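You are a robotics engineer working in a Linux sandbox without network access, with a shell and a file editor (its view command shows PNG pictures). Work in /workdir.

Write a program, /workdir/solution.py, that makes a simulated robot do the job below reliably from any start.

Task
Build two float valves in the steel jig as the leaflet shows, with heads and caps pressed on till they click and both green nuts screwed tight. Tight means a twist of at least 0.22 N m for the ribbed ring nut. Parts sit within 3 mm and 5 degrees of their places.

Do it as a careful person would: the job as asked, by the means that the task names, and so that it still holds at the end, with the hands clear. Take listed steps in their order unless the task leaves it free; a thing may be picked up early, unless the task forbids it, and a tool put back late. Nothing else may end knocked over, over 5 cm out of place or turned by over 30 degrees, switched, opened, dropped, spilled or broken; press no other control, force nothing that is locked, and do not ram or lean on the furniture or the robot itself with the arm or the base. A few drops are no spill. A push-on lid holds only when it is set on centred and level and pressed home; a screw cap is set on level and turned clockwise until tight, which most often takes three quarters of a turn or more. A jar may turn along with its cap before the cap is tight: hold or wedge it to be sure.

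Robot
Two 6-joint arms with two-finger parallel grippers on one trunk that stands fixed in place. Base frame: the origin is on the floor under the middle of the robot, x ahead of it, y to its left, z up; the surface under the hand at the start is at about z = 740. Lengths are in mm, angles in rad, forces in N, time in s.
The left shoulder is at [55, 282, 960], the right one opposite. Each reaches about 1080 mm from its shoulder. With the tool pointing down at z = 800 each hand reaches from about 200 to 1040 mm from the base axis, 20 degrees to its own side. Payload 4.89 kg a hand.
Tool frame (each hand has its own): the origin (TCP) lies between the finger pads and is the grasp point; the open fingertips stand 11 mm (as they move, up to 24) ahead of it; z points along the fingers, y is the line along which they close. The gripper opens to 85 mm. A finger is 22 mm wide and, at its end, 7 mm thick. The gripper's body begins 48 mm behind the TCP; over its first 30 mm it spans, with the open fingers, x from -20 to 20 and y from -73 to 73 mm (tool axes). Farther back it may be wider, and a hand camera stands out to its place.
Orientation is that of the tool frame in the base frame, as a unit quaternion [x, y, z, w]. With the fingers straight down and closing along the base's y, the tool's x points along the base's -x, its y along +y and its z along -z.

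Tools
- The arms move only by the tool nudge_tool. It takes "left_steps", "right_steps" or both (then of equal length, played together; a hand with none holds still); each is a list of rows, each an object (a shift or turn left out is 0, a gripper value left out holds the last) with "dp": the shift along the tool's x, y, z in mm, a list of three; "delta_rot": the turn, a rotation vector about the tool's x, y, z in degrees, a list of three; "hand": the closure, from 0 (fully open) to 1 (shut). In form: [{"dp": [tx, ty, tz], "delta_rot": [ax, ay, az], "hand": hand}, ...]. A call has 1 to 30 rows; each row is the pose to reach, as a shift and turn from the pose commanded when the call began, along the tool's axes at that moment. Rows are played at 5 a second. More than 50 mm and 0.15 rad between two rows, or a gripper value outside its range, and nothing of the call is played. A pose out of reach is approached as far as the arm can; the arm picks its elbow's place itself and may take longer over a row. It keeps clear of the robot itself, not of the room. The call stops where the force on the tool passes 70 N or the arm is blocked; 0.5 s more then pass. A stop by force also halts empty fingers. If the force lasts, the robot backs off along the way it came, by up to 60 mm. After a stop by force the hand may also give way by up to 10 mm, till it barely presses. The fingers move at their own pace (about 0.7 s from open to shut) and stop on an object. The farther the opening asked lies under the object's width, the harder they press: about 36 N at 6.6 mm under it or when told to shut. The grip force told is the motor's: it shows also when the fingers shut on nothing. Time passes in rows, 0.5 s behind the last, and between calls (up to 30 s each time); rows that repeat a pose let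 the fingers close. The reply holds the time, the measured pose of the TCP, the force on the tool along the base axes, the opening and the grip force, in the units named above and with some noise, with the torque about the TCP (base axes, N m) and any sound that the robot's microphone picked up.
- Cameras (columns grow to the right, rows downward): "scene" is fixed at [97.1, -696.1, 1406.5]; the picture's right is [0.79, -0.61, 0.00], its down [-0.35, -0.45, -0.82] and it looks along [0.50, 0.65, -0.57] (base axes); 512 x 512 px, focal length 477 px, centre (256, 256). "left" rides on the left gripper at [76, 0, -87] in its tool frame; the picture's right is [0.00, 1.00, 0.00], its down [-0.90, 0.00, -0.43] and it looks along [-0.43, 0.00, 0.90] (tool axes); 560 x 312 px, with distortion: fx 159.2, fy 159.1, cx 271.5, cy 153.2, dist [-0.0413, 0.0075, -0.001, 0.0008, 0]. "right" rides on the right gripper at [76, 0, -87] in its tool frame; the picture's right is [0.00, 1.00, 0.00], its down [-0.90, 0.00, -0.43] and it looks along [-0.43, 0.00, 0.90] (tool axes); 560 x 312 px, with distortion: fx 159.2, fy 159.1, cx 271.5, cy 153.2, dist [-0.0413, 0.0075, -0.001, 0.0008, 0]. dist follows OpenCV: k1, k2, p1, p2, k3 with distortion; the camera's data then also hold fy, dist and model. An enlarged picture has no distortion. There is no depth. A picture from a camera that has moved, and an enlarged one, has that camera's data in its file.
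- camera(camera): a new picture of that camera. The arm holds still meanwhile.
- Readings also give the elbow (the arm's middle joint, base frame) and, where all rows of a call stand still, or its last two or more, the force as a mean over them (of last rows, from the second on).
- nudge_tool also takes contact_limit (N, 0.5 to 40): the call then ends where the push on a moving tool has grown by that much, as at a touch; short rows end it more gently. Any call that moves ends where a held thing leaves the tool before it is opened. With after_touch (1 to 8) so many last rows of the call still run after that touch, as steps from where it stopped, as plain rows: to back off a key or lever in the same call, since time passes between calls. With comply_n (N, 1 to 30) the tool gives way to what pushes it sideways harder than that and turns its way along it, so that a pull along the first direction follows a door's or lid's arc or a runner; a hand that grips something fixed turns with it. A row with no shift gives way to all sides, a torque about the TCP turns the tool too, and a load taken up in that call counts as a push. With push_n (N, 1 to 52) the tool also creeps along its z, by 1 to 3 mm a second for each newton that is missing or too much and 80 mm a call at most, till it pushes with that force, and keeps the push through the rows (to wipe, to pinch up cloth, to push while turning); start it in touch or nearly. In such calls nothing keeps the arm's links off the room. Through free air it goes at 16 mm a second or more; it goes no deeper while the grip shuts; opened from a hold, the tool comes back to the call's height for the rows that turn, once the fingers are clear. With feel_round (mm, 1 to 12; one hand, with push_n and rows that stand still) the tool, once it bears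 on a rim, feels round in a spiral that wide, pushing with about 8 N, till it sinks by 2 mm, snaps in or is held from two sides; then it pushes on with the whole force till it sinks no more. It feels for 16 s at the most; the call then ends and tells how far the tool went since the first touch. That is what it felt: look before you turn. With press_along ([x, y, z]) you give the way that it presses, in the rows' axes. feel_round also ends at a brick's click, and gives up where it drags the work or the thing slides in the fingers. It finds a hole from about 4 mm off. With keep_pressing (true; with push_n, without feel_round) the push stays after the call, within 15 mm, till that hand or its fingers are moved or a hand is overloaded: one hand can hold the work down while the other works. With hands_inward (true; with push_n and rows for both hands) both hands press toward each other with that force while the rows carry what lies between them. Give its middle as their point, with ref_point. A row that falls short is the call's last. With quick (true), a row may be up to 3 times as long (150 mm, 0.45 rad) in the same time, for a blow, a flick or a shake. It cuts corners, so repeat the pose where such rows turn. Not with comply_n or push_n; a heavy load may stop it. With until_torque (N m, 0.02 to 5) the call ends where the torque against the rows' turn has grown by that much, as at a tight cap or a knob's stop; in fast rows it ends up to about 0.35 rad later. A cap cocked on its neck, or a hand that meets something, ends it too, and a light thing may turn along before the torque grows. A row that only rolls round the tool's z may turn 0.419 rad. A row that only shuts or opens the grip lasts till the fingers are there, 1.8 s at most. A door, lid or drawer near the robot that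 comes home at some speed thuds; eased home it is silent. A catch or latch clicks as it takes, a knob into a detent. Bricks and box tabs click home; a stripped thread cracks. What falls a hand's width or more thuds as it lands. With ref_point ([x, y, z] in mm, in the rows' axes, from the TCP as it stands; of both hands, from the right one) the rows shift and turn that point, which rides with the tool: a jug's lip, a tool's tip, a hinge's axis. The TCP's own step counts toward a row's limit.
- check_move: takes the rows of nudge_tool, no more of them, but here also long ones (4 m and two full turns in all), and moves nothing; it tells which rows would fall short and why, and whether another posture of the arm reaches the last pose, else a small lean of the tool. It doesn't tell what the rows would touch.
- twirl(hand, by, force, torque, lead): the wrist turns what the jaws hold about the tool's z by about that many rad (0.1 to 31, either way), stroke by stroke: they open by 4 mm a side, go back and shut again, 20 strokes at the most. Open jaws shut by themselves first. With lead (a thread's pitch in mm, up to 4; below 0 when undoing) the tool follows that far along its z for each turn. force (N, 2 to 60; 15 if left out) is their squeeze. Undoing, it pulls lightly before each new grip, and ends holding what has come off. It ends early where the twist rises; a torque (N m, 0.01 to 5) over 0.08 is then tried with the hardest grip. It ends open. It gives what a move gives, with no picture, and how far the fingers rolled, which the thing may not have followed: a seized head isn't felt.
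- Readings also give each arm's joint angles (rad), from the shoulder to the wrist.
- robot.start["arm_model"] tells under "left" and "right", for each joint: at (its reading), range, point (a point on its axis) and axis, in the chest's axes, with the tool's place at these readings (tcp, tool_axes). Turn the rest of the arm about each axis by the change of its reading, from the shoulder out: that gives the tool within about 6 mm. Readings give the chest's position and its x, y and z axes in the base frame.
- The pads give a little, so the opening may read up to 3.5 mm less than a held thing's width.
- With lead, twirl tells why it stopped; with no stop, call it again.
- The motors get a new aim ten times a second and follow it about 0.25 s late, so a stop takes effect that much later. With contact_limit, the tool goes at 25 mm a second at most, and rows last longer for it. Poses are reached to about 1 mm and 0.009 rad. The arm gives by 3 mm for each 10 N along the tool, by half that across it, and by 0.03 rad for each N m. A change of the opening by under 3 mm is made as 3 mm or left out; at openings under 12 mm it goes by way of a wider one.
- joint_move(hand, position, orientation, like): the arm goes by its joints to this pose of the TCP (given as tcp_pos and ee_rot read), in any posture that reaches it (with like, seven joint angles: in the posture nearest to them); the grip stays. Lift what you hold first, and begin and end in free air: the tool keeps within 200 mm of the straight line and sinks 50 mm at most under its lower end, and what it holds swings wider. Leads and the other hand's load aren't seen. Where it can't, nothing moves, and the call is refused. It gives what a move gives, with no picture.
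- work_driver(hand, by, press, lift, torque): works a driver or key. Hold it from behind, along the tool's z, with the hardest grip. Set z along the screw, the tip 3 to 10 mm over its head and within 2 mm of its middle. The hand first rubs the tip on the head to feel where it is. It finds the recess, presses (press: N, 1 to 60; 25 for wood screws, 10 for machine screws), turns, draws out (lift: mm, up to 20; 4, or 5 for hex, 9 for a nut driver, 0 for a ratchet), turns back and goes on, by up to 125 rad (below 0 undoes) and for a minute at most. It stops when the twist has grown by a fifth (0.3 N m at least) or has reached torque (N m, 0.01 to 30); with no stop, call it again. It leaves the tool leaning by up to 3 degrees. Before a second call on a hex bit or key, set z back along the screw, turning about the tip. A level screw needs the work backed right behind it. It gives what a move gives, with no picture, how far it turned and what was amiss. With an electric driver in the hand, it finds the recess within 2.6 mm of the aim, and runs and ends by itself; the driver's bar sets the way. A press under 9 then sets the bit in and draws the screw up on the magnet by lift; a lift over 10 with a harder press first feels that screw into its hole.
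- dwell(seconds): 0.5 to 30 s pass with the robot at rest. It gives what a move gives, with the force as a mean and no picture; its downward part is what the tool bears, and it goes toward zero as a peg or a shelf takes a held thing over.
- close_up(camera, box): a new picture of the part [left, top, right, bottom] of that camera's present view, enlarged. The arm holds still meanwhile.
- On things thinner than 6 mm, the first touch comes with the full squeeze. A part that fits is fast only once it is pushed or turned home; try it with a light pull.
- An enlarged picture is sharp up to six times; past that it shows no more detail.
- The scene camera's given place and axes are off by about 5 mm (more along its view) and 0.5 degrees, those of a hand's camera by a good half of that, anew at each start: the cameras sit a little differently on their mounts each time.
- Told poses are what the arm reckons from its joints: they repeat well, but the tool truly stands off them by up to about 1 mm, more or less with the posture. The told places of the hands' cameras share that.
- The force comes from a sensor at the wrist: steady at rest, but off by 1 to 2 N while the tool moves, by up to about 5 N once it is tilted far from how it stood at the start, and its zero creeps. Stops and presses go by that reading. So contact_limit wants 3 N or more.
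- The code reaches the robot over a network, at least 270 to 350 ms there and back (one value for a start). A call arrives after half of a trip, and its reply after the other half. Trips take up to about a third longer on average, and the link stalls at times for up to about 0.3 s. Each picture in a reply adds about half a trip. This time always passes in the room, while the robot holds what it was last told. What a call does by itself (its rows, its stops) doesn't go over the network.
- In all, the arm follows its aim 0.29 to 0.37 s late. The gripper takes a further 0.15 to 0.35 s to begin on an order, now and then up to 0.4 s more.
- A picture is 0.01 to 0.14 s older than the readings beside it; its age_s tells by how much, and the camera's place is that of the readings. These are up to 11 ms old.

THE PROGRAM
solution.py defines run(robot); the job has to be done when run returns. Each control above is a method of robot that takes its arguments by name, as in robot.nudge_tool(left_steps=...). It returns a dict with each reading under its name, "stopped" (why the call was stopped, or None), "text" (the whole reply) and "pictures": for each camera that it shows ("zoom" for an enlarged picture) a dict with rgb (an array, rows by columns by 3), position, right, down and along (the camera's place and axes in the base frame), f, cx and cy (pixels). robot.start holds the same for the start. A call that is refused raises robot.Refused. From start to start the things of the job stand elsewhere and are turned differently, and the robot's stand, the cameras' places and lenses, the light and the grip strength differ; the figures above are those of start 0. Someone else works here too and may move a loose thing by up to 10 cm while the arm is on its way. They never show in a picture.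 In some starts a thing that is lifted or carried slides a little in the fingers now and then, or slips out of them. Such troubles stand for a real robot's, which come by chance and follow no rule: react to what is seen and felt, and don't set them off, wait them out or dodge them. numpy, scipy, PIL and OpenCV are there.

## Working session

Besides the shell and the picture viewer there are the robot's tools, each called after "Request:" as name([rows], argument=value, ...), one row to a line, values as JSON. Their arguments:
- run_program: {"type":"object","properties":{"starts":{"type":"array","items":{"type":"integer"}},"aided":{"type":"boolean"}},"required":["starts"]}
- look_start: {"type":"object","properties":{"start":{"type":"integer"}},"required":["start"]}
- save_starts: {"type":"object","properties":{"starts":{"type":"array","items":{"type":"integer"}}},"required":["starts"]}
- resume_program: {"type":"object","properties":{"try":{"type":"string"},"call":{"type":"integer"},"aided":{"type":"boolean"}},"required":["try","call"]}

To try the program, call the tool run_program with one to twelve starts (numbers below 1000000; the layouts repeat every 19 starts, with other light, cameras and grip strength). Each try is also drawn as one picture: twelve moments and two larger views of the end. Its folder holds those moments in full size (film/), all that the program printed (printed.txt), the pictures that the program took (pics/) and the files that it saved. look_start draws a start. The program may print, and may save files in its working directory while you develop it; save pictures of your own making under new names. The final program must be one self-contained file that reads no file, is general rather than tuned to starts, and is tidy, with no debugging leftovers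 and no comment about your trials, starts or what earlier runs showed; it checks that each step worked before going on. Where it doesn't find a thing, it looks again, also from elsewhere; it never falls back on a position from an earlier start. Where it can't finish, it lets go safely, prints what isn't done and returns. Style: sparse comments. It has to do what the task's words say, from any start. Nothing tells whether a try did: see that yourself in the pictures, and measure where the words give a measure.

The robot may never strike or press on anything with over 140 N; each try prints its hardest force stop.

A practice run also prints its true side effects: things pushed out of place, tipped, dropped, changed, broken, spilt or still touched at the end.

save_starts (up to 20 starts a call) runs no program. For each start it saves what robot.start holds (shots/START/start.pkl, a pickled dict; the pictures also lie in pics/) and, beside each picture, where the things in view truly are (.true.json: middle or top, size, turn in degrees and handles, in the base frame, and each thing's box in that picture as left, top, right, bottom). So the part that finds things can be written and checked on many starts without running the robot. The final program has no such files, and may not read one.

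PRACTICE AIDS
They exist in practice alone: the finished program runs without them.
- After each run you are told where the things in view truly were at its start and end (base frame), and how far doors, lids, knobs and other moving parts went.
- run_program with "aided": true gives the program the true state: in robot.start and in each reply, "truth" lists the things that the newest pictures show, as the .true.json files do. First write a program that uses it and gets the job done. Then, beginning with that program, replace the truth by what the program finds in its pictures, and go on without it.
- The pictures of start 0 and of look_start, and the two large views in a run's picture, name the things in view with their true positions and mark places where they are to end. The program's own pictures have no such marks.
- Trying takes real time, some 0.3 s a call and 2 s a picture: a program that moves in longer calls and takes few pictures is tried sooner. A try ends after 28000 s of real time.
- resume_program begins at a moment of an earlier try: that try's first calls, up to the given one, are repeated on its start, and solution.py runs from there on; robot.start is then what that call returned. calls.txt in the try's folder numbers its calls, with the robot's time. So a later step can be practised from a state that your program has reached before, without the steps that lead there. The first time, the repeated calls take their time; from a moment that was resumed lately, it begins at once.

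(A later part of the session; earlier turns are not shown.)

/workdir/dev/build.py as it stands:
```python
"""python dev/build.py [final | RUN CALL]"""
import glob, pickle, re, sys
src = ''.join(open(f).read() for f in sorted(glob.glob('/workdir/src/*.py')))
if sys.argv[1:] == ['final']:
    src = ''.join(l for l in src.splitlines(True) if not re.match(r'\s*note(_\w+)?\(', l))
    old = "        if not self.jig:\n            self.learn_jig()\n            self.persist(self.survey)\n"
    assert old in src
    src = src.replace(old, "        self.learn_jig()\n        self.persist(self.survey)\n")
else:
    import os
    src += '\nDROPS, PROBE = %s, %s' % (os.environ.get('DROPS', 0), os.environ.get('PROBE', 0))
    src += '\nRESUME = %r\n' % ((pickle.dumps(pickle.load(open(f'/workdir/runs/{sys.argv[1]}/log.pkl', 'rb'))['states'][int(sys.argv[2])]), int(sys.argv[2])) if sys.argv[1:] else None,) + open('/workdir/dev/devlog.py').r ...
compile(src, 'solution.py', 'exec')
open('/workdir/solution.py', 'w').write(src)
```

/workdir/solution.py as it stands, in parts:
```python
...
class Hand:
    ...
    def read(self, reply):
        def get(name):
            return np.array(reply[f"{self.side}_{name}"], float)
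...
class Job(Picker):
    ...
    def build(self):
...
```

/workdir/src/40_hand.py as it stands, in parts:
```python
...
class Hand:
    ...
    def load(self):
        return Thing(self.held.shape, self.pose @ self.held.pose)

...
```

```bash
cd /workdir && python - <<'E'
s=open('dev/build.py').read()
add='''    old = 'self.force, self.torque = get("wrist_force"), get("wrist_torque")'
    assert old in src
    src = src.replace(old, 'self.force = get("wrist_force")')
else:
'''
s=s.replace("else:\n    import os", add+"    import os",1)
open('dev/build.py','w').write(s)
E
python dev/build.py final && grep -n "\.torque" solution.py; python -m pyflakes solution.py 2>/dev/null | head; grep -n "open(\|pickle\|truth\|note" solution.py | head; cp solution.py /workdir/final_v1.py
```

```text
(no output)
```

Request:
run_program(starts=[131,132,133,134,135,136,137,138,139,140,141,142])

```text
start 131: the program ran to its end; ended at 1915 s after 1164 calls; force stops 0; side effects: none; picture: runs/063_start131/film.png
truly, at the start (base frame, mm): riser tube middle [798.0, 543.0, 757.0], turned -178.0 degrees; height collar middle [691.0, 263.0, 758.0], turned -100.0 degrees; float guard middle [800.0, 310.0, 764.0], turned -53.0 degrees; ring float middle [778.0, 168.0, 771.0], turned -142.0 degrees; inlet filter middle [618.0, 175.0, 768.0], turned -101.0 degrees; rubber diaphragm middle [577.0, 412.0, 753.0], turned 59.0 degrees; pilot insert middle [668.0, 319.0, 759.0], turned 80.0 degrees; riser tube middle [813.0, -91.0, 757.0], turned -173.0 degrees; height collar middle [680.0, -260.0, 758.0], turned -90.0 degrees; float guard middle [797.0, -253.0, 764.0], turned -86.0 degrees; ring float middle [822.0, -372.0, 769.0], turned -42.0 degrees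; inlet filter middle [615.0, -133.0, 762.0], turned -73.0 degrees; rubber diaphragm middle [618.0, -388.0, 753.0], turned 167.0 degrees; pilot insert middle [595.0, -234.0, 759.0], turned -90.0 degrees; spout head middle [692.0, 190.0, 765.0], turned 51.0 degrees; ribbed ring nut middle [670.0, 408.0, 754.0], turned 71.0 degrees
truly, at the end (base frame, mm): riser tube middle [660.0, -50.0, 842.0], turned 29.0 degrees; height collar middle [660.0, 70.0, 818.0], turned -147.0 degrees; float guard middle [660.0, 70.0, 848.0], turned -48.0 degrees; ring float middle [661.0, 69.0, 859.0], turned -140.0 degrees; inlet filter middle [660.0, 70.0, 917.0], turned -62.0 degrees; rubber diaphragm middle [660.0, 70.0, 959.0], turned 76.0 degrees; pilot insert middle [660.0, 70.0, 970.0], turned 76.0 degrees; riser tube middle [660.0, 70.0, 842.0], turned 151.0 degrees; height collar middle [659.0, -50.0, 818.0], turned -127.0 degrees; float guard middle [660.0, -50.0, 848.0], turned -87.0 degrees; ring float middle [659.0, -50.0, 859.0], turned -43.0 degrees; inlet filter middle [660.0, -51.0, 917.0], turned -78.0 degrees; rubber diaphragm middle [660.0, -51.0, 959.0], turned -168.0 degrees; pilot insert middle [660.0, -51.0, 970.0], turned -90.0 degrees; spout head middle [660.0, 63.0, 935.0], turned -90.0 degrees; ribbed ring nut middle [661.0, 70.0, 960.0], turned 58.0 degrees
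The left valve has all its parts.
The right valve has all its parts.

start 132: the program ran to its end; ended at 1807 s after 1181 calls; force stops 0; side effects: none; picture: runs/063_start132/film.png
truly, at the start (base frame, mm): riser tube middle [787.0, 449.0, 757.0], turned 8.0 degrees; height collar middle [680.0, 190.0, 758.0], turned -90.0 degrees; float guard middle [816.0, 201.0, 763.0], turned -68.0 degrees; ring float middle [761.0, 113.0, 771.0], turned -162.0 degrees; inlet filter middle [729.0, 244.0, 768.0], turned 174.0 degrees; rubber diaphragm middle [512.0, 254.0, 747.0], turned -6.0 degrees; pilot insert middle [595.0, 216.0, 759.0], turned -90.0 degrees; riser tube middle [778.0, -276.0, 833.0], turned -89.0 degrees; height collar middle [691.0, -360.0, 758.0], turned -89.0 degrees; float guard middle [779.0, -361.0, 764.0], turned -89.0 degrees; ring float middle [799.0, -503.0, 769.0], turned 31.0 degrees; inlet filter middle [803.0, -425.0, 768.0], turned -154.0 degrees; rubber diaphragm middle [605.0, -273.0, 759.0], turned -89.0 degrees; pilot insert middle [606.0, -335.0, 759.0], turned -89.0 degrees; spout head middle [680.0, 106.0, 772.0], turned -90.0 degrees; ribbed ring nut middle [648.0, 284.0, 754.0], turned 135.0 degrees
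truly, at the end (base frame, mm): riser tube middle [660.0, -30.0, 842.0], turned -147.0 degrees; height collar middle [660.0, -30.0, 818.0], turned -121.0 degrees; float guard middle [660.0, -30.0, 848.0], turned -67.0 degrees; ring float middle [660.0, -30.0, 859.0], turned -164.0 degrees; inlet filter middle [660.0, -31.0, 917.0], turned 168.0 degrees; rubber diaphragm middle [660.0, -30.0, 959.0], turned -7.0 degrees; pilot insert middle [660.0, -30.0, 970.0], turned -92.0 degrees; riser tube middle [660.0, -150.0, 842.0], turned -89.0 degrees; height collar middle [660.0, -150.0, 818.0], turned -55.0 degrees; float guard middle [660.0, -150.0, 848.0], turned -92.0 degrees; ring float middle [661.0, -150.0, 859.0], turned 33.0 degrees; inlet filter middle [660.0, -151.0, 917.0], turned -154.0 degrees; rubber diaphragm middle [660.0, -150.0, 959.0], turned -93.0 degrees; pilot insert middle [661.0, -150.0, 969.0], turned -90.0 degrees; spout head middle [660.0, -37.0, 935.0], turned -90.0 degrees; ribbed ring nut middle [660.0, -30.0, 960.0], turned 126.0 degrees
The left valve has all its parts.
The right valve has all its parts.

start 133: the program ran to its end; ended at 1769 s after 1126 calls; force stops 0; side effects: none; picture: runs/063_start133/film.png
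truly, at the start (base frame, mm): riser tube middle [718.0, 323.0, 833.0], turned -90.0 degrees; height collar middle [610.0, 253.0, 758.0], turned -67.0 degrees; float guard middle [718.0, 238.0, 764.0], turned -90.0 degrees; ring float middle [718.0, 150.0, 771.0], turned -90.0 degrees; inlet filter middle [507.0, 111.0, 768.0], turned 148.0 degrees; rubber diaphragm middle [562.0, 351.0, 753.0], turned -36.0 degrees; pilot insert middle [545.0, 266.0, 759.0], turned -90.0 degrees; riser tube middle [747.0, -244.0, 831.0], turned -41.0 degrees; height collar middle [648.0, -301.0, 758.0], turned -90.0 degrees; float guard middle [718.0, -312.0, 764.0], turned -90.0 degrees; ring float middle [750.0, -385.0, 771.0], turned 115.0 degrees; inlet filter middle [503.0, -280.0, 768.0], turned 92.0 degrees; rubber diaphragm middle [497.0, -219.0, 753.0], turned -171.0 degrees; pilot insert middle [545.0, -284.0, 759.0], turned -90.0 degrees; spout head middle [630.0, 156.0, 772.0], turned -90.0 degrees; ribbed ring nut middle [630.0, 320.0, 754.0], turned -90.0 degrees
truly, at the end (base frame, mm): riser tube middle [610.0, 20.0, 842.0], turned -92.0 degrees; height collar middle [610.0, 19.0, 818.0], turned -80.0 degrees; float guard middle [610.0, 19.0, 848.0], turned -94.0 degrees; ring float middle [610.0, 20.0, 859.0], turned -90.0 degrees; inlet filter middle [609.0, 20.0, 917.0], turned 145.0 degrees; rubber diaphragm middle [610.0, 20.0, 959.0], turned -93.0 degrees; pilot insert middle [610.0, 20.0, 970.0], turned -90.0 degrees; riser tube middle [610.0, -100.0, 842.0], turned -26.0 degrees; height collar middle [610.0, -99.0, 818.0], turned -99.0 degrees; float guard middle [609.0, -99.0, 848.0], turned -80.0 degrees; ring float middle [611.0, -100.0, 859.0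], turned 116.0 degrees; inlet filter middle [610.0, -100.0, 917.0], turned 99.0 degrees; rubber diaphragm middle [610.0, -100.0, 959.0], turned -167.0 degrees; pilot insert middle [610.0, -101.0, 970.0], turned -91.0 degrees; spout head middle [610.0, 13.0, 935.0], turned -90.0 degrees; ribbed ring nut middle [610.0, 20.0, 960.0], turned -97.0 degrees
The left valve has all its parts.
The right valve has all its parts.

start 134: the program ran to its end; ended at 1948 s after 1208 calls; force stops 0; side effects: none; picture: runs/063_start134/film.png
truly, at the start (base frame, mm): riser tube middle [767.0, 437.0, 757.0], turned -179.0 degrees; height collar middle [646.0, 179.0, 758.0], turned 97.0 degrees; float guard middle [768.0, 188.0, 764.0], turned -90.0 degrees; ring float middle [766.0, 67.0, 771.0], turned -52.0 degrees; inlet filter middle [632.0, 64.0, 768.0], turned -6.0 degrees; rubber diaphragm middle [604.0, 355.0, 747.0], turned 160.0 degrees; pilot insert middle [595.0, 216.0, 759.0], turned -90.0 degrees; riser tube middle [778.0, -243.0, 831.0], turned 75.0 degrees; height collar middle [679.0, -355.0, 758.0], turned -92.0 degrees; float guard middle [796.0, -338.0, 764.0], turned 6.0 degrees; ring float middle [790.0, -472.0, 771.0], turned 101.0 degrees; inlet filter middle [669.0, -525.0, 748.0], turned 1.0 degrees; rubber diaphragm middle [607.0, -270.0, 759.0], turned -148.0 degrees; pilot insert middle [620.0, -329.0, 759.0], turned 75.0 degrees; spout head middle [680.0, 106.0, 772.0], turned -90.0 degrees; ribbed ring nut middle [656.0, 284.0, 754.0], turned 132.0 degrees
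truly, at the end (base frame, mm): riser tube middle [660.0, -29.0, 842.0], turned 91.0 degrees; height collar middle [660.0, -30.0, 818.0], turned 102.0 degrees; float guard middle [660.0, -30.0, 848.0], turned -89.0 degrees; ring float middle [660.0, -29.0, 859.0], turned -53.0 degrees; inlet filter middle [661.0, -30.0, 917.0], turned 16.0 degrees; rubber diaphragm middle [661.0, -30.0, 959.0], turned 163.0 degrees; pilot insert middle [661.0, -30.0, 970.0], turned -92.0 degrees; riser tube middle [660.0, -150.0, 842.0], turned 93.0 degrees; height collar middle [660.0, -150.0, 818.0], turned -123.0 degrees; float guard middle [660.0, -149.0, 848.0], turned 17.0 degrees; ring float middle [659.0, -151.0, 859.0], turned 103.0 degrees; rubber diaphragm middle [660.0, -150.0, 959.0], turned -149.0 degrees; pilot insert middle [660.0, -150.0, 970.0], turned 75.0 degrees; spout head middle [660.0, -37.0, 935.0], turned -90.0 degrees; ribbed ring nut middle [661.0, -30.0, 960.0], turned 117.0 degrees; dust cap middle [661.0, -30.0, 979.0], turned -107.0 degrees
The left valve has all its parts.
The right valve has all its parts.

start 135: the program ran to its end; ended at 1934 s after 1259 calls; force stops 0; side effects: none; picture: runs/063_start135/film.png
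truly, at the start (base frame, mm): riser tube middle [891.0, 341.0, 757.0], turned 89.0 degrees; height collar middle [656.0, 221.0, 758.0], turned 166.0 degrees; float guard middle [718.0, 238.0, 764.0], turned -90.0 degrees; ring float middle [718.0, 150.0, 771.0], turned -90.0 degrees; inlet filter middle [571.0, 158.0, 768.0], turned -22.0 degrees; rubber diaphragm middle [520.0, 343.0, 753.0], turned 101.0 degrees; pilot insert middle [545.0, 266.0, 759.0], turned -90.0 degrees; riser tube middle [750.0, -242.0, 831.0], turned 19.0 degrees; height collar middle [603.0, -314.0, 758.0], turned 19.0 degrees; float guard middle [718.0, -312.0, 764.0], turned -90.0 degrees; ring float middle [735.0, -422.0, 771.0], turned 162.0 degrees; inlet filter middle [461.0, -335.0, 748.0], turned 109.0 degrees; rubber diaphragm middle [489.0, -224.0, 751.0], turned 89.0 degrees; pilot insert middle [577.0, -392.0, 759.0], turned -1.0 degrees; spout head middle [642.0, 361.0, 762.0], turned 116.0 degrees; ribbed ring nut middle [508.0, 103.0, 752.0], turned -178.0 degrees
truly, at the end (base frame, mm): riser tube middle [610.0, 20.0, 842.0], turned 94.0 degrees; height collar middle [610.0, 20.0, 818.0], turned 173.0 degrees; float guard middle [609.0, 20.0, 848.0], turned -84.0 degrees; ring float middle [610.0, 20.0, 859.0], turned -85.0 degrees; inlet filter middle [610.0, 20.0, 917.0], turned -40.0 degrees; rubber diaphragm middle [610.0, 19.0, 959.0], turned 134.0 degrees; pilot insert middle [610.0, 19.0, 970.0], turned -87.0 degrees; riser tube middle [610.0, -100.0, 842.0], turned 30.0 degrees; height collar middle [610.0, -100.0, 818.0], turned 7.0 degrees; float guard middle [611.0, -100.0, 848.0], turned -88.0 degrees; ring float middle [610.0, -101.0, 859.0], turned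 162.0 degrees; inlet filter middle [611.0, -100.0, 917.0], turned -43.0 degrees; rubber diaphragm middle [611.0, -100.0, 959.0], turned 89.0 degrees; pilot insert middle [611.0, -101.0, 969.0], turned 0.0 degrees; spout head middle [610.0, 13.0, 935.0], turned -90.0 degrees; ribbed ring nut middle [610.0, 19.0, 960.0], turned 96.0 degrees
The left valve has all its parts.
The right valve has all its parts.

start 136: the program ran to its end; ended at 2033 s after 1313 calls; force stops 0; side effects: none; picture: runs/063_start136/film.png
truly, at the start (base frame, mm): riser tube middle [718.0, 323.0, 833.0], turned -90.0 degrees; height collar middle [630.0, 240.0, 758.0], turned -90.0 degrees; float guard middle [718.0, 238.0, 764.0], turned -90.0 degrees; ring float middle [739.0, 154.0, 771.0], turned 83.0 degrees; inlet filter middle [543.0, 115.0, 768.0], turned -116.0 degrees; rubber diaphragm middle [468.0, 307.0, 747.0], turned 93.0 degrees; pilot insert middle [545.0, 266.0, 759.0], turned -90.0 degrees; riser tube middle [817.0, -219.0, 809.0], turned 88.0 degrees; height collar middle [630.0, -310.0, 758.0], turned -90.0 degrees; float guard middle [751.0, -305.0, 764.0], turned -111.0 degrees; ring float middle [718.0, -400.0, 771.0], turned -90.0 degrees; inlet filter middle [531.0, -431.0, 768.0], turned 162.0 degrees; rubber diaphragm middle [531.0, -200.0, 756.0], turned 90.0 degrees; pilot insert middle [545.0, -284.0, 759.0], turned -90.0 degrees; spout head middle [619.0, 108.0, 762.0], turned -99.0 degrees; ribbed ring nut middle [649.0, 345.0, 754.0], turned 166.0 degrees
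truly, at the end (base frame, mm): riser tube middle [610.0, 20.0, 842.0], turned -88.0 degrees; height collar middle [610.0, 19.0, 818.0], turned -93.0 degrees; float guard middle [610.0, 19.0, 848.0], turned -82.0 degrees; ring float middle [610.0, 20.0, 859.0], turned 80.0 degrees; inlet filter middle [611.0, 20.0, 917.0], turned 163.0 degrees; rubber diaphragm middle [610.0, 19.0, 959.0], turned 91.0 degrees; pilot insert middle [611.0, 19.0, 969.0], turned -90.0 degrees; riser tube middle [610.0, -100.0, 842.0], turned 148.0 degrees; height collar middle [610.0, -101.0, 818.0], turned -54.0 degrees; float guard middle [610.0, -100.0, 848.0], turned -112.0 degrees; ring float middle [610.0, -101.0, 859.0], turned -91.0 degrees; rubber diaphragm middle [611.0, -101.0, 959.0], turned 147.0 degrees; pilot insert middle [612.0, -101.0, 969.0], turned -90.0 degrees; spout head middle [610.0, 12.0, 935.0], turned -90.0 degrees; ribbed ring nut middle [611.0, 19.0, 960.0], turned 159.0 degrees; dust cap middle [611.0, 19.0, 979.0], turned -82.0 degrees
The left valve has all its parts.
The right valve has all its parts.

start 137: the program ran to its end; ended at 1810 s after 1159 calls; force stops 0; side effects: none; picture: runs/063_start137/film.png
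truly, at the start (base frame, mm): riser tube middle [801.0, 319.0, 831.0], turned -23.0 degrees; height collar middle [680.0, 240.0, 758.0], turned -90.0 degrees; float guard middle [821.0, 228.0, 762.0], turned -148.0 degrees; ring float middle [806.0, 132.0, 771.0], turned 144.0 degrees; inlet filter middle [729.0, 132.0, 768.0], turned 1.0 degrees; rubber diaphragm middle [547.0, 333.0, 752.0], turned -78.0 degrees; pilot insert middle [595.0, 266.0, 759.0], turned -90.0 degrees; riser tube middle [801.0, -260.0, 831.0], turned -72.0 degrees; height collar middle [669.0, -334.0, 758.0], turned -173.0 degrees; float guard middle [752.0, -330.0, 764.0], turned 1.0 degrees; ring float middle [827.0, -349.0, 768.0], turned -85.0 degrees; inlet filter middle [540.0, -469.0, 748.0], turned 147.0 degrees; rubber diaphragm middle [595.0, -222.0, 759.0], turned -90.0 degrees; pilot insert middle [595.0, -284.0, 759.0], turned -90.0 degrees; spout head middle [680.0, 156.0, 772.0], turned -90.0 degrees; ribbed ring nut middle [680.0, 320.0, 754.0], turned -90.0 degrees
truly, at the end (base frame, mm): riser tube middle [660.0, 20.0, 842.0], turned 27.0 degrees; height collar middle [660.0, 20.0, 818.0], turned -55.0 degrees; float guard middle [660.0, 20.0, 848.0], turned -148.0 degrees; ring float middle [660.0, 20.0, 859.0], turned 147.0 degrees; inlet filter middle [660.0, 19.0, 917.0], turned -3.0 degrees; rubber diaphragm middle [660.0, 20.0, 959.0], turned -77.0 degrees; pilot insert middle [660.0, 19.0, 970.0], turned -92.0 degrees; riser tube middle [660.0, -100.0, 842.0], turned -30.0 degrees; height collar middle [660.0, -100.0, 818.0], turned -113.0 degrees; float guard middle [659.0, -100.0, 848.0], turned 5.0 degrees; ring float middle [660.0, -101.0, 859.0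], turned -83.0 degrees; inlet filter middle [660.0, -101.0, 917.0], turned -163.0 degrees; rubber diaphragm middle [659.0, -101.0, 959.0], turned -86.0 degrees; pilot insert middle [659.0, -101.0, 969.0], turned -91.0 degrees; spout head middle [660.0, 13.0, 935.0], turned -90.0 degrees; ribbed ring nut middle [660.0, 19.0, 960.0], turned -104.0 degrees
The left valve has all its parts.
The right valve has all its parts.

start 138: the program ran to its end; ended at 1915 s after 1235 calls; force stops 0; side effects: none; picture: runs/063_start138/film.png
truly, at the start (base frame, mm): riser tube middle [800.0, 398.0, 831.0], turned -147.0 degrees; height collar middle [654.0, 301.0, 758.0], turned 104.0 degrees; float guard middle [768.0, 288.0, 764.0], turned -90.0 degrees; ring float middle [803.0, 192.0, 771.0], turned -72.0 degrees; inlet filter middle [522.0, 222.0, 748.0], turned -78.0 degrees; rubber diaphragm middle [590.0, 436.0, 747.0], turned 66.0 degrees; pilot insert middle [595.0, 316.0, 759.0], turned -90.0 degrees; riser tube middle [807.0, -174.0, 831.0], turned -3.0 degrees; height collar middle [681.0, -215.0, 758.0], turned 0.0 degrees; float guard middle [821.0, -267.0, 762.0], turned 37.0 degrees; ring float middle [802.0, -378.0, 771.0], turned 74.0 degrees; inlet filter middle [629.0, -416.0, 748.0], turned -176.0 degrees; rubber diaphragm middle [595.0, -172.0, 759.0], turned -90.0 degrees; pilot insert middle [595.0, -234.0, 759.0], turned -90.0 degrees; spout head middle [666.0, 151.0, 765.0], turned 90.0 degrees; ribbed ring nut middle [656.0, 380.0, 754.0], turned -16.0 degrees
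truly, at the end (base frame, mm): riser tube middle [660.0, 70.0, 842.0], turned -91.0 degrees; height collar middle [659.0, 70.0, 818.0], turned 99.0 degrees; float guard middle [659.0, 70.0, 848.0], turned -88.0 degrees; ring float middle [659.0, 70.0, 859.0], turned -73.0 degrees; inlet filter middle [660.0, -50.0, 917.0], turned 79.0 degrees; rubber diaphragm middle [660.0, 70.0, 959.0], turned 68.0 degrees; pilot insert middle [660.0, 69.0, 969.0], turned -93.0 degrees; riser tube middle [660.0, -50.0, 842.0], turned 26.0 degrees; height collar middle [661.0, -50.0, 818.0], turned -5.0 degrees; float guard middle [661.0, -50.0, 848.0], turned 37.0 degrees; ring float middle [660.0, -50.0, 859.0], turned 74.0 degrees; inlet filter middle [660.0, 70.0, 917.0], turned -20.0 degrees; rubber diaphragm middle [660.0, -49.0, 959.0], turned -91.0 degrees; pilot insert middle [660.0, -49.0, 970.0], turned -88.0 degrees; spout head middle [660.0, 63.0, 935.0], turned -90.0 degrees; ribbed ring nut middle [660.0, 70.0, 960.0], turned -28.0 degrees
The left valve has all its parts.
The right valve has all its parts.

start 139: the program ran to its end; ended at 1824 s after 1182 calls; force stops 0; side effects: none; picture: runs/063_start139/film.png
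truly, at the start (base frame, mm): riser tube middle [760.0, 444.0, 757.0], turned 162.0 degrees; height collar middle [628.0, 203.0, 758.0], turned -120.0 degrees; float guard middle [718.0, 188.0, 764.0], turned -90.0 degrees; ring float middle [720.0, 72.0, 771.0], turned -118.0 degrees; inlet filter middle [491.0, 108.0, 762.0], turned -149.0 degrees; rubber diaphragm middle [491.0, 285.0, 751.0], turned 63.0 degrees; pilot insert middle [561.0, 237.0, 759.0], turned 134.0 degrees; riser tube middle [750.0, -284.0, 831.0], turned -84.0 degrees; height collar middle [630.0, -360.0, 758.0], turned -90.0 degrees; float guard middle [718.0, -362.0, 764.0], turned -90.0 degrees; ring float middle [702.0, -480.0, 771.0], turned 90.0 degrees; inlet filter middle [502.0, -400.0, 768.0], turned -127.0 degrees; rubber diaphragm middle [545.0, -272.0, 759.0], turned -90.0 degrees; pilot insert middle [545.0, -334.0, 759.0], turned -90.0 degrees; spout head middle [630.0, 106.0, 772.0], turned -90.0 degrees; ribbed ring nut middle [630.0, 270.0, 754.0], turned -90.0 degrees
truly, at the end (base frame, mm): riser tube middle [610.0, -30.0, 842.0], turned 147.0 degrees; height collar middle [610.0, -30.0, 818.0], turned -152.0 degrees; float guard middle [610.0, -30.0, 848.0], turned -88.0 degrees; ring float middle [610.0, -31.0, 859.0], turned -117.0 degrees; inlet filter middle [611.0, -30.0, 917.0], turned 178.0 degrees; rubber diaphragm middle [610.0, -30.0, 959.0], turned 83.0 degrees; pilot insert middle [611.0, -30.0, 969.0], turned 107.0 degrees; riser tube middle [610.0, -150.0, 842.0], turned -34.0 degrees; height collar middle [610.0, -150.0, 818.0], turned -126.0 degrees; float guard middle [610.0, -150.0, 848.0], turned -81.0 degrees; ring float middle [610.0,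 -149.0, 859.0], turned 91.0 degrees; rubber diaphragm middle [609.0, -150.0, 959.0], turned -67.0 degrees; pilot insert middle [610.0, -149.0, 970.0], turned -92.0 degrees; spout head middle [610.0, -37.0, 935.0], turned -90.0 degrees; ribbed ring nut middle [611.0, -31.0, 960.0], turned -99.0 degrees; dust cap middle [611.0, -31.0, 979.0], turned -8.0 degrees
The left valve has all its parts.
The right valve has all its parts.

start 140: the program ran to its end; ended at 1929 s after 1162 calls; force stops 0; side effects: none; picture: runs/063_start140/film.png
truly, at the start (base frame, mm): riser tube middle [757.0, 292.0, 831.0], turned -19.0 degrees; height collar middle [630.0, 190.0, 758.0], turned -90.0 degrees; float guard middle [772.0, 193.0, 762.0], turned -59.0 degrees; ring float middle [705.0, 85.0, 771.0], turned -119.0 degrees; inlet filter middle [541.0, 21.0, 748.0], turned -15.0 degrees; rubber diaphragm middle [462.0, 279.0, 747.0], turned 7.0 degrees; pilot insert middle [545.0, 216.0, 759.0], turned -90.0 degrees; riser tube middle [709.0, -252.0, 831.0], turned -176.0 degrees; height collar middle [644.0, -355.0, 758.0], turned -92.0 degrees; float guard middle [716.0, -355.0, 764.0], turned -106.0 degrees; ring float middle [766.0, -494.0, 769.0], turned 17.0 degrees; inlet filter middle [491.0, -432.0, 762.0], turned 149.0 degrees; rubber diaphragm middle [560.0, -241.0, 756.0], turned 69.0 degrees; pilot insert middle [559.0, -326.0, 759.0], turned -92.0 degrees; spout head middle [630.0, 106.0, 772.0], turned -90.0 degrees; ribbed ring nut middle [616.0, 313.0, 754.0], turned -37.0 degrees
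truly, at the end (base frame, mm): riser tube middle [610.0, -30.0, 842.0], turned 34.0 degrees; height collar middle [610.0, -30.0, 818.0], turned -112.0 degrees; float guard middle [610.0, -29.0, 848.0], turned -55.0 degrees; ring float middle [610.0, -31.0, 859.0], turned -110.0 degrees; inlet filter middle [610.0, -30.0, 917.0], turned 55.0 degrees; rubber diaphragm middle [610.0, -30.0, 959.0], turned 11.0 degrees; pilot insert middle [610.0, -29.0, 969.0], turned -88.0 degrees; riser tube middle [610.0, -150.0, 842.0], turned -151.0 degrees; height collar middle [609.0, -150.0, 818.0], turned -123.0 degrees; float guard middle [609.0, -150.0, 848.0], turned -112.0 degrees; ring float middle [610.0, -150.0, 859.0], turned 17.0 degrees; inlet filter middle [610.0, -150.0, 917.0], turned 148.0 degrees; rubber diaphragm middle [609.0, -151.0, 959.0], turned -18.0 degrees; pilot insert middle [610.0, -150.0, 970.0], turned -93.0 degrees; spout head middle [610.0, -37.0, 935.0], turned -90.0 degrees; ribbed ring nut middle [610.0, -29.0, 960.0], turned 43.0 degrees
The left valve has all its parts.
The right valve has all its parts.

start 141: the program ran to its end; ended at 1843 s after 1170 calls; force stops 0; side effects: none; picture: runs/063_start141/film.png
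truly, at the start (base frame, mm): riser tube middle [768.0, 326.0, 825.0], turned 33.0 degrees; height collar middle [680.0, 190.0, 758.0], turned -90.0 degrees; float guard middle [799.0, 188.0, 764.0], turned -56.0 degrees; ring float middle [808.0, 51.0, 769.0], turned 70.0 degrees; inlet filter middle [701.0, 34.0, 756.0], turned 174.0 degrees; rubber diaphragm middle [568.0, 350.0, 747.0], turned 160.0 degrees; pilot insert middle [595.0, 216.0, 759.0], turned -90.0 degrees; riser tube middle [729.0, -252.0, 831.0], turned 145.0 degrees; height collar middle [680.0, -360.0, 758.0], turned -90.0 degrees; float guard middle [771.0, -342.0, 764.0], turned 22.0 degrees; ring float middle [748.0, -446.0, 771.0], turned 165.0 degrees; inlet filter middle [556.0, -456.0, 768.0], turned -83.0 degrees; rubber diaphragm middle [566.0, -247.0, 753.0], turned 138.0 degrees; pilot insert middle [595.0, -334.0, 759.0], turned -90.0 degrees; spout head middle [680.0, 106.0, 772.0], turned -90.0 degrees; ribbed ring nut middle [672.0, 315.0, 753.0], turned -166.0 degrees
truly, at the end (base frame, mm): riser tube middle [660.0, -30.0, 842.0], turned 31.0 degrees; height collar middle [660.0, -30.0, 818.0], turned -55.0 degrees; float guard middle [660.0, -29.0, 848.0], turned -56.0 degrees; ring float middle [659.0, -29.0, 859.0], turned 69.0 degrees; inlet filter middle [660.0, -29.0, 917.0], turned -106.0 degrees; rubber diaphragm middle [660.0, -31.0, 959.0], turned 158.0 degrees; pilot insert middle [659.0, -31.0, 969.0], turned -91.0 degrees; riser tube middle [660.0, -150.0, 842.0], turned 149.0 degrees; height collar middle [660.0, -151.0, 818.0], turned -54.0 degrees; float guard middle [660.0, -150.0, 848.0], turned 53.0 degrees; ring float middle [660.0, -151.0, 859.0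], turned 168.0 degrees; inlet filter middle [660.0, -150.0, 917.0], turned -80.0 degrees; rubber diaphragm middle [660.0, -151.0, 959.0], turned 156.0 degrees; pilot insert middle [660.0, -150.0, 969.0], turned -93.0 degrees; spout head middle [659.0, -37.0, 935.0], turned -91.0 degrees; ribbed ring nut middle [659.0, -30.0, 960.0], turned -87.0 degrees
The left valve has all its parts.
The right valve has all its parts.

start 142: the program ran to its end; ended at 1711 s after 1099 calls; force stops 0; side effects: none; picture: runs/063_start142/film.png
truly, at the start (base frame, mm): riser tube middle [827.0, 160.0, 757.0], turned -128.0 degrees; height collar middle [644.0, 196.0, 758.0], turned 103.0 degrees; float guard middle [723.0, 182.0, 764.0], turned -90.0 degrees; ring float middle [739.0, 66.0, 771.0], turned -133.0 degrees; inlet filter middle [564.0, 68.0, 768.0], turned -43.0 degrees; rubber diaphragm middle [506.0, 340.0, 747.0], turned 40.0 degrees; pilot insert middle [577.0, 209.0, 759.0], turned 173.0 degrees; riser tube middle [718.0, -277.0, 833.0], turned -90.0 degrees; height collar middle [600.0, -358.0, 758.0], turned -74.0 degrees; float guard middle [694.0, -370.0, 764.0], turned -171.0 degrees; ring float middle [775.0, -445.0, 769.0], turned -1.0 degrees; inlet filter middle [504.0, -451.0, 768.0], turned 11.0 degrees; rubber diaphragm middle [569.0, -278.0, 756.0], turned -158.0 degrees; pilot insert middle [545.0, -334.0, 759.0], turned -90.0 degrees; spout head middle [635.0, 100.0, 772.0], turned -90.0 degrees; ribbed ring nut middle [624.0, 309.0, 753.0], turned 59.0 degrees
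truly, at the end (base frame, mm): riser tube middle [610.0, -30.0, 842.0], turned -149.0 degrees; height collar middle [610.0, -29.0, 818.0], turned 102.0 degrees; float guard middle [610.0, -29.0, 848.0], turned -85.0 degrees; ring float middle [610.0, -29.0, 859.0], turned -129.0 degrees; inlet filter middle [610.0, -30.0, 917.0], turned 16.0 degrees; rubber diaphragm middle [610.0, -29.0, 959.0], turned 41.0 degrees; pilot insert middle [611.0, -30.0, 969.0], turned 175.0 degrees; riser tube middle [610.0, -150.0, 842.0], turned -90.0 degrees; height collar middle [610.0, -150.0, 818.0], turned -74.0 degrees; float guard middle [610.0, -150.0, 848.0], turned -171.0 degrees; ring float middle [610.0, -149.0, 859.0], turned 3.0 degrees; inlet filter middle [610.0, -149.0, 917.0], turned 11.0 degrees; rubber diaphragm middle [611.0, -150.0, 959.0], turned -140.0 degrees; pilot insert middle [610.0, -150.0, 969.0], turned -91.0 degrees; spout head middle [610.0, -37.0, 935.0], turned -90.0 degrees; ribbed ring nut middle [611.0, -30.0, 960.0], turned 133.0 degrees
The left valve has all its parts.
The right valve has all its parts.
```

```bash
cd /workdir; ls runs/063_start131 runs/063_start131/film; python -c "
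from PIL import Image
im=Image.open('runs/063_start131/film.png');print(im.size)
import glob
for f in sorted(glob.glob('runs/063_start131/film/*.png')): print(f, Image.open(f).size)
"; for s in $(seq 131 142); do echo == $s; cat runs/063_start$s/printed.txt; done; head -20 runs/063_start131/calls.txt
```

```text
runs/063_start131:
calls.txt
film
film.png
pics
printed.txt
solution.py

runs/063_start131/film:
00_0s.png
01_59s.png
02_101s.png
03_195s.png
04_301s.png
05_466s.png
06_641s.png
07_880s.png
08_1091s.png
09_1343s.png
10_1618s.png
11_1915s.png
(1280, 1000)
runs/063_start131/film/00_0s.png (640, 400)
runs/063_start131/film/01_59s.png (640, 400)
runs/063_start131/film/02_101s.png (640, 400)
runs/063_start131/film/03_195s.png (640, 400)
runs/063_start131/film/04_301s.png (640, 400)
runs/063_start131/film/05_466s.png (640, 400)
runs/063_start131/film/06_641s.png (640, 400)
runs/063_start131/film/07_880s.png (640, 400)
runs/063_start131/film/08_1091s.png (640, 400)
runs/063_start131/film/09_1343s.png (640, 400)
runs/063_start131/film/10_1618s.png (640, 400)
runs/063_start131/film/11_1915s.png (640, 400)
== 131
The left valve has all its parts.
The right valve has all its parts.
== 132
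The left valve has all its parts.
The right valve has all its parts.
== 133
The left valve has all its parts.
The right valve has all its parts.
== 134
The left valve has all its parts.
The right valve has all its parts.
== 135
The left valve has all its parts.
The right valve has all its parts.
== 136
The left valve has all its parts.
The right valve has all its parts.
== 137
The left valve has all its parts.
The right valve has all its parts.
== 138
The left valve has all its parts.
The right valve has all its parts.
== 139
The left valve has all its parts.
The right valve has all its parts.
== 140
The left valve has all its parts.
The right valve has all its parts.
== 141
The left valve has all its parts.
The right valve has all its parts.
== 142
The left valve has all its parts.
The right valve has all its parts.
1 2.1 s nudge_tool
2 4.6 s nudge_tool
3 5.0 s close_up
4 7.6 s nudge_tool
5 8.0 s close_up
6 8.5 s close_up
7 11.5 s nudge_tool
8 11.9 s close_up
9 12.4 s close_up
10 14.8 s nudge_tool
11 15.3 s close_up
12 15.9 s close_up
13 18.5 s nudge_tool
14 18.9 s close_up
15 19.5 s close_up
16 23.6 s nudge_tool
17 24.0 s close_up
18 24.6 s close_up
19 27.4 s nudge_tool
20 27.8 s close_up
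```

View /workdir/runs/063_start131/film.png

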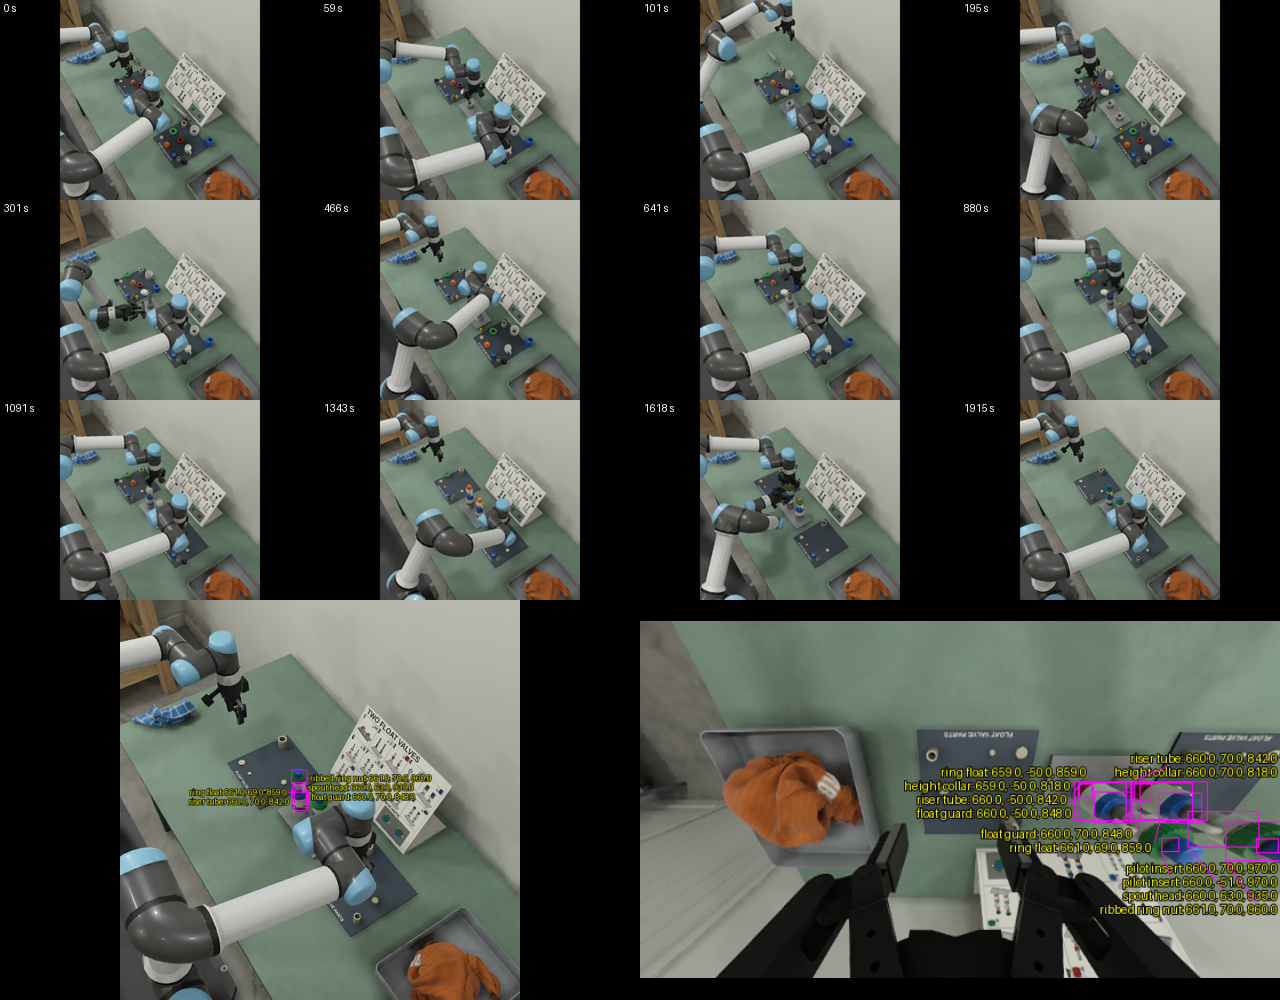

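```bash
cd /workdir && ls runs/063_start131/pics | wc -l; ls runs/063_start131/pics | grep png | tail -14; tail -40 runs/063_start131/calls.txt; sed -n '/^class Builder/,$p' solution.py | tail -175
```

```text
522
936_zoom.png
944_zoom.png
949_zoom.png
952_zoom.png
953_zoom.png
966_zoom.png
969_zoom.png
974_zoom.png
978_zoom.png
981_zoom.png
988_zoom.png
993_zoom.png
996_zoom.png
997_zoom.png
1125 1838.0 s check_move
1126 1841.9 s nudge_tool
1127 1845.8 s nudge_tool
1128 1847.9 s nudge_tool
1129 1849.5 s nudge_tool
1130 1851.4 s nudge_tool
1131 1853.9 s nudge_tool
1132 1854.3 s check_move
1133 1858.0 s nudge_tool
1134 1858.3 s close_up
1135 1858.9 s check_move
1136 1860.8 s nudge_tool
1137 1861.1 s close_up
1138 1864.1 s check_move
1139 1867.9 s nudge_tool
1140 1868.3 s check_move
1141 1872.2 s nudge_tool
1142 1872.6 s close_up
1143 1873.2 s check_move
1144 1875.1 s nudge_tool
1145 1875.5 s close_up
1146 1878.5 s check_move
1147 1882.3 s nudge_tool
1148 1884.0 s nudge_tool
1149 1885.6 s nudge_tool
1150 1887.2 s nudge_tool
1151 1888.9 s nudge_tool
1152 1892.8 s nudge_tool
1153 1894.8 s nudge_tool
1154 1896.5 s nudge_tool
1155 1898.3 s nudge_tool
1156 1900.8 s nudge_tool
1157 1901.2 s check_move
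1158 1905.0 s nudge_tool
1159 1905.5 s close_up
1160 1906.0 s check_move
1161 1907.9 s nudge_tool
1162 1908.3 s close_up
1163 1911.1 s check_move
1164 1915.0 s nudge_tool
```

```bash
cd /workdir && tail -215 solution.py; ls runs/063_start131/pics | grep png | sort -n | tail -8; cat runs/063_start131/pics/1162_zoom.json
```

```text
                hand.feel(hand.aim.shifted(-Z * 10), 8, 2)
        return hand.load.pose.p[2] <= SEATS[TUBE][0] + 2.5

    def grasp(self, hand, pose, width, opening):
        """Closes the fingers on a part of a valve, and tells whether they have it."""
        self.travel(hand, pose.back(STAND_OFF), opening)
        hand.settle(pose.back(STAND_OFF))
        return not hand.feel(pose, 8, 10) and hand.close_on(width)

    def see_filter(self, hand, valve):
        """Looks straight down on a valve; gives its filter and the middle of the tube's end."""
        tube, seat = valve.parts[TUBE].copy(), SEATS[FILTER][0]
        self.travel(hand, Pose(tube.top + Z * 75 - DOWN @ hand.mount.p, DOWN), 30)
        views, others = [hand.look(tube.top, 34)], [part for part in valve.parts.values() if part.shape is not TUBE]
        fit(tube, views, others + [Thing(FILTER, Pose([*tube.top[:2], seat]))], 2.5, UPRIGHT)
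        guesses = [Thing(FILTER, Pose([*(tube.top + shift)[:2], seat])) for shift in 0.7 * circle(3)]
        seen = max((fit(guess, views, others + [tube], 1.5, UPRIGHT) for guess in guesses), key=lambda seen: seen.support)
        return seen, tube.top

    def centre(self, hand, valve):
        """Shifts the filter to the middle of the tube's end, or the head would catch on its flange."""
        grip, left_at = hand.grip, None
        for enough in np.linspace(0.36, 0.6, 7):
            seen, middle = self.see_filter(hand, valve)
            off = (seen.middle - middle) * [1, 1, 0]
            if norm(off) < enough or seen.support < 0.4:
                return
            place = seen.top if left_at is None else left_at
            if self.grasp(hand, Pose([*place[:2], SEATS[FILTER][0] + grip.pose.p[2]], DOWN), grip.width, grip.opening):
                # The pads have pushed the filter into their middle along y.
                hand.land([hand.tips[0], place[1], hand.tips[2] + 1.2] - off)
                left_at = hand.tips
            self.let_go(hand, valve)

    def press(self, hand, valve):
        """Presses the held part till it clicks, at need once more with the shut fingertips."""
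        top = hand.load.top
        clicked = hand.press_till_click()
        self.let_go(hand, valve)
        if not clicked:
            hand.move(Pose(top + Z * (tip_ahead(0) + 6), hand.aim.R), opening=0, step=5)
            hand.feel(hand.aim.shifted(-Z * 20), 5, 2)
            clicked = hand.press_till_click()
            hand.move(hand.aim.shifted(Z * 60), step=15)
        return clicked

    def screw(self, hand, valve):
        """Screws the nut tight while the other hand keeps the head from turning; undoes it if it jams."""
        helper, head = self.other(hand), valve.parts[HEAD]
        hold = Pose([*head.top[:2], 926] - 7 * self.jig.R[:, 1], self.jig.R @ turn(Y, -80) @ DOWN).back(9.6)
        rolled, tight = 0, False
        if self.grasp(helper, hold, 56, 70):
            hand.held = None
            while not tight and rolled < 40:
                by, tight = hand.twirl(12, TIGHT)
                rolled += max(by, 1)
            tight = tight and rolled > 11
            if not tight:
                hand.twirl(-min(rolled + 4, 25), 1)
        helper.jaws(70)
        helper.move(hold.back(STAND_OFF), step=15)
        self.park(helper)
        self.let_go(hand, valve)
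        return tight

    def let_go(self, hand, valve):
        """Opens as widely as there is room for, since even one pad can drag a part along, and rises."""
        room, width = self.room(hand), hand.grip.width
        least = min(room.gap(hand.pose, width + 4) - 0.3, 1.5)
        opening = next(width + more for more in (13, 10, 7, 4) if room.gap(hand.pose, width + more) > least)
        hand.release(max(hand.opening, opening))
        hand.move(Pose([*hand.aim.p[:2], max(valve.top[2] + 50, hand.aim.p[2] + 45)], hand.aim.R), step=15)

    def fasten(self, hand, valve):
        """Makes the part fast in its own way, lets go of it and tells whether it holds."""
        if hand.held.shape in (HEAD, CAP):
            return self.press(hand, valve)
        if hand.held.shape is NUT:
            return self.screw(hand, valve)
        self.let_go(hand, valve)
        return True

    def inspect(self, hand, valve, thing):
        """Looks for a loose part on a valve, moves it to where it is seen and tells whether that is its seat."""
        seat, mate = SEATS[thing.shape][0], valve.parts[SEATS[thing.shape][1]]
        above = Pose([*mate.top[:2], max(valve.top[2], thing.top[2]) + 55], DOWN)
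        rises, views = np.outer(np.arange(0, max(thing.pose.p[2] - seat, 0) + 6), Z), []
        for shifts in (STEREO, STEREO[2:]):
            seated = thing.stood_on([*mate.top[:2], seat])
            views += self.look_round(hand, seated, above, shifts, 2, 60)
            others = [other for other in self.near(hand, seated) if other is not thing]
            free = fit(slide(seated.copy(), views, rises, others), views, others, 4, (3, 3, 4, 8, 8, 20))
            fit(seated, views, others, reach=2.5, freedom=(2, 2, 0.15, 0.3, 0.3, 10))
            if seated.support > max(0.35, free.support - 0.1) and norm(seated.top[:2] - mate.top[:2]) < 3.5:
                thing.pose = seated.stood_on([*seated.top[:2], seat]).pose
                return True
        if free.support < 0.4:
            self.loose.remove(thing)
            raise Lost(f"the {thing.shape.name} isn't on the {valve.name} valve", valve.top)
        thing.pose = free.pose
        return False

    def read_head(self, hand, valve):
        """Measures how far a valve's spout is turned from its way, and where the top of the valve is."""
        head, summit, views = valve.parts[HEAD], valve.parts.get(CAP, valve.parts[HEAD]), []
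        for yaw in (90, 0, -90):
            above = Pose([*head.top[:2], valve.top[2] + 45], down(yaw))
            views += self.look_round(hand, head, above, [(15, 35, 0), (15, -35, 0)] + STEREO, 2, 62)
            others = self.near(hand, head)
            turns = [Thing(HEAD, Pose(head.pose.p, turn(Z, roll))) for roll in np.arange(0, 360, 4)]
            scores = np.array([plainness(guess, views, others, 0.45) for guess in turns])
            seen = fit(turns[scores.argmax()], views, others, reach=1.5, freedom=(1, 1, 0.3, 0.3, 0.3, 10))
            rival = scores[np.abs(wrap(4 * (np.arange(90) - scores.argmax()))) > 15].max()
            if scores.max() > rival + 10:
                head.pose = seen.stood_on([*seen.top[:2], SEATS[HEAD][0]]).pose
                seen = fit(summit.copy(), views, self.near(hand, summit), 2.5, (2, 2, 0.3, 2, 2, 3))
                return self.spout_error(head), seen.top
        raise Trouble(f"the spout of the {valve.name} valve isn't seen")

    def true_up(self, valve):
        """Grips a valve's head from above and turns it till it stands upright, its spout to the right as in the leaflet."""
        hand, knob = self.hand_at(valve.top), valve.parts.get(NUT, valve.parts[HEAD])
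        grip = hand.grip = grips(knob.shape)[0]
        neck = np.r_[valve.parts[SOCKET].top[:2], NECK]
        self.park(self.other(hand))
        for enough in np.linspace(1.2, 2.4, 7):
            error, top = self.read_head(hand, valve)
            point, lean = np.r_[valve.parts[HEAD].top[:2], knob.pose.p[2] + grip.pose.p[2]], angle(top - neck, Z)
            if abs(error) > 1.8:
                start, goal, torque = Pose(point, down(error / 2)), Pose(point, down(-error / 2)), 0.2
            elif lean > enough:
                start = Pose(point, down(wrap(heading(top - neck) - 90, 180)))
                goal, torque = start.turned(turn(np.cross(top - neck, Z), min(lean, 4) + 0.8), neck), 0.5
            else:
                return
            if self.grasp(hand, start, grip.width, grip.opening):
                rows = hand.route([goal], 10, 4)[0]
                hand.play(rows + rows[-1:] * 2, until_torque=torque)
            self.let_go(hand, valve)
        if CAP in valve.parts:
            valve.doubts.append("its head doesn't stay upright with the spout to the right")

    def add(self, shape):
        """Adds one part to a valve that lacks it."""
        hand = self.hold_by_top(shape)
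        valve, yaw = self.choose_valve(hand)
        hand.sounds.clear()
        try:
            self.set_on(hand, valve, yaw)
            thing = hand.load
            fast = self.fasten(hand, valve)
        except Slipped as slip:
            if not valve.is_under(slip.thing):
                raise
            thing, fast = slip.thing, shape not in SHORT
            self.let_go(hand, valve)
        self.loose.append(thing)
        if shape is FILTER:
            self.centre(hand, valve)
        seated = self.inspect(hand, valve, thing)
        if seated and not fast and shape in (HEAD, CAP):
            valve.doubts.append(f"its {shape.name} was pressed on but didn't click")
        elif not fast or not seated and shape not in (HEAD, NUT, CAP):
            raise Trouble(f"the {shape.name} doesn't sit right on the {valve.name} valve")
        self.loose.remove(thing)
        valve.parts[shape] = thing
        self.failed.clear()

    def persist(self, step, *arguments):
        """Does a step; after a trouble it looks round or takes a new hold, and tries again."""
        trouble = None
        for attempt in range(8):
            try:
                for hand in self.hands:
                    if hand.held and attempt and attempt % 2 == 0:
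                        self.set_down(hand)
                if isinstance(trouble, Lost):
                    self.search(trouble.place)
                return step(*arguments)
            except Trouble as error:
                trouble = error
        raise trouble

    def build(self):
        self.learn_jig()
        self.persist(self.survey)
        for shape in PARTS:
            while not all(shape in valve.parts for valve in self.valves):
                self.persist(self.add, shape)
            if shape in (HEAD, CAP):
                for valve in self.valves:
                    self.persist(self.true_up, valve)

    def clear_away(self):
        for hand in self.hands:
            if hand.held:
                self.set_down(hand)
        for hand in self.hands:
            self.park(hand)


def run(robot):
    job = Job(robot)
    try:
        job.build()
    except Trouble as trouble:
        print(f"The job isn't done: {trouble}.")
    for valve in job.valves:
        faults = valve.doubts + [f"it lacks the {shape.name}" for shape in PARTS if shape not in valve.parts]
        print(f"The {valve.name} valve " + (f"isn't done: {'; '.join(faults)}." if faults else "has all its parts."))
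    try:
        if job.valves:
            job.persist(job.clear_away)
    except Trouble as trouble:
        print(f"The hands aren't clear: {trouble}.")
1184_zoom.png
1187_zoom.png
1197_zoom.png
1200_zoom.png
1205_zoom.png
1208_zoom.png
1223_zoom.png
1226_zoom.pngcat: runs/063_start131/pics/1162_zoom.json: No such file or directory
```

```bash
cd /workdir && python - <<'E'
import glob,os,json
import numpy as np
from PIL import Image,ImageDraw
W=300
for name,ss in (('a',range(131,137)),('b',range(137,143))):
    M=Image.new('RGB',(W*6,W*4))
    for i,s in enumerate(ss):
        fs=sorted(glob.glob(f'runs/063_start{s}/pics/*_zoom.png'),key=lambda f:int(os.path.basename(f).split('_')[0]))
        # last two views of each valve
        info=[(f,json.load(open(f[:-4]+'.json'))) for f in fs[-24:]]
        def aim(j):
            p=np.array(j['position']);a=np.array(j['along']);return (p+a*(945-p[2])/a[2])[1]
        ys=np.array([aim(j) for f,j in info]); last=ys[-1]
        R=[f for (f,j),y in zip(info,ys) if abs(y-last)<60][-2:]
        L=[f for (f,j),y in zip(info,ys) if abs(y-last)>=60][-2:]
        for k,f in enumerate(L+R):
            im=Image.open(f).convert('RGB');im.thumbnail((W,W))
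            M.paste(im,(i*W,k*W));ImageDraw.Draw(M).text((i*W+3,k*W+3),f'{s} {"LLRR"[k]}',fill='yellow')
    M.save(f'/tmp/end_{name}.png')
E
```

```text
(no output)
```

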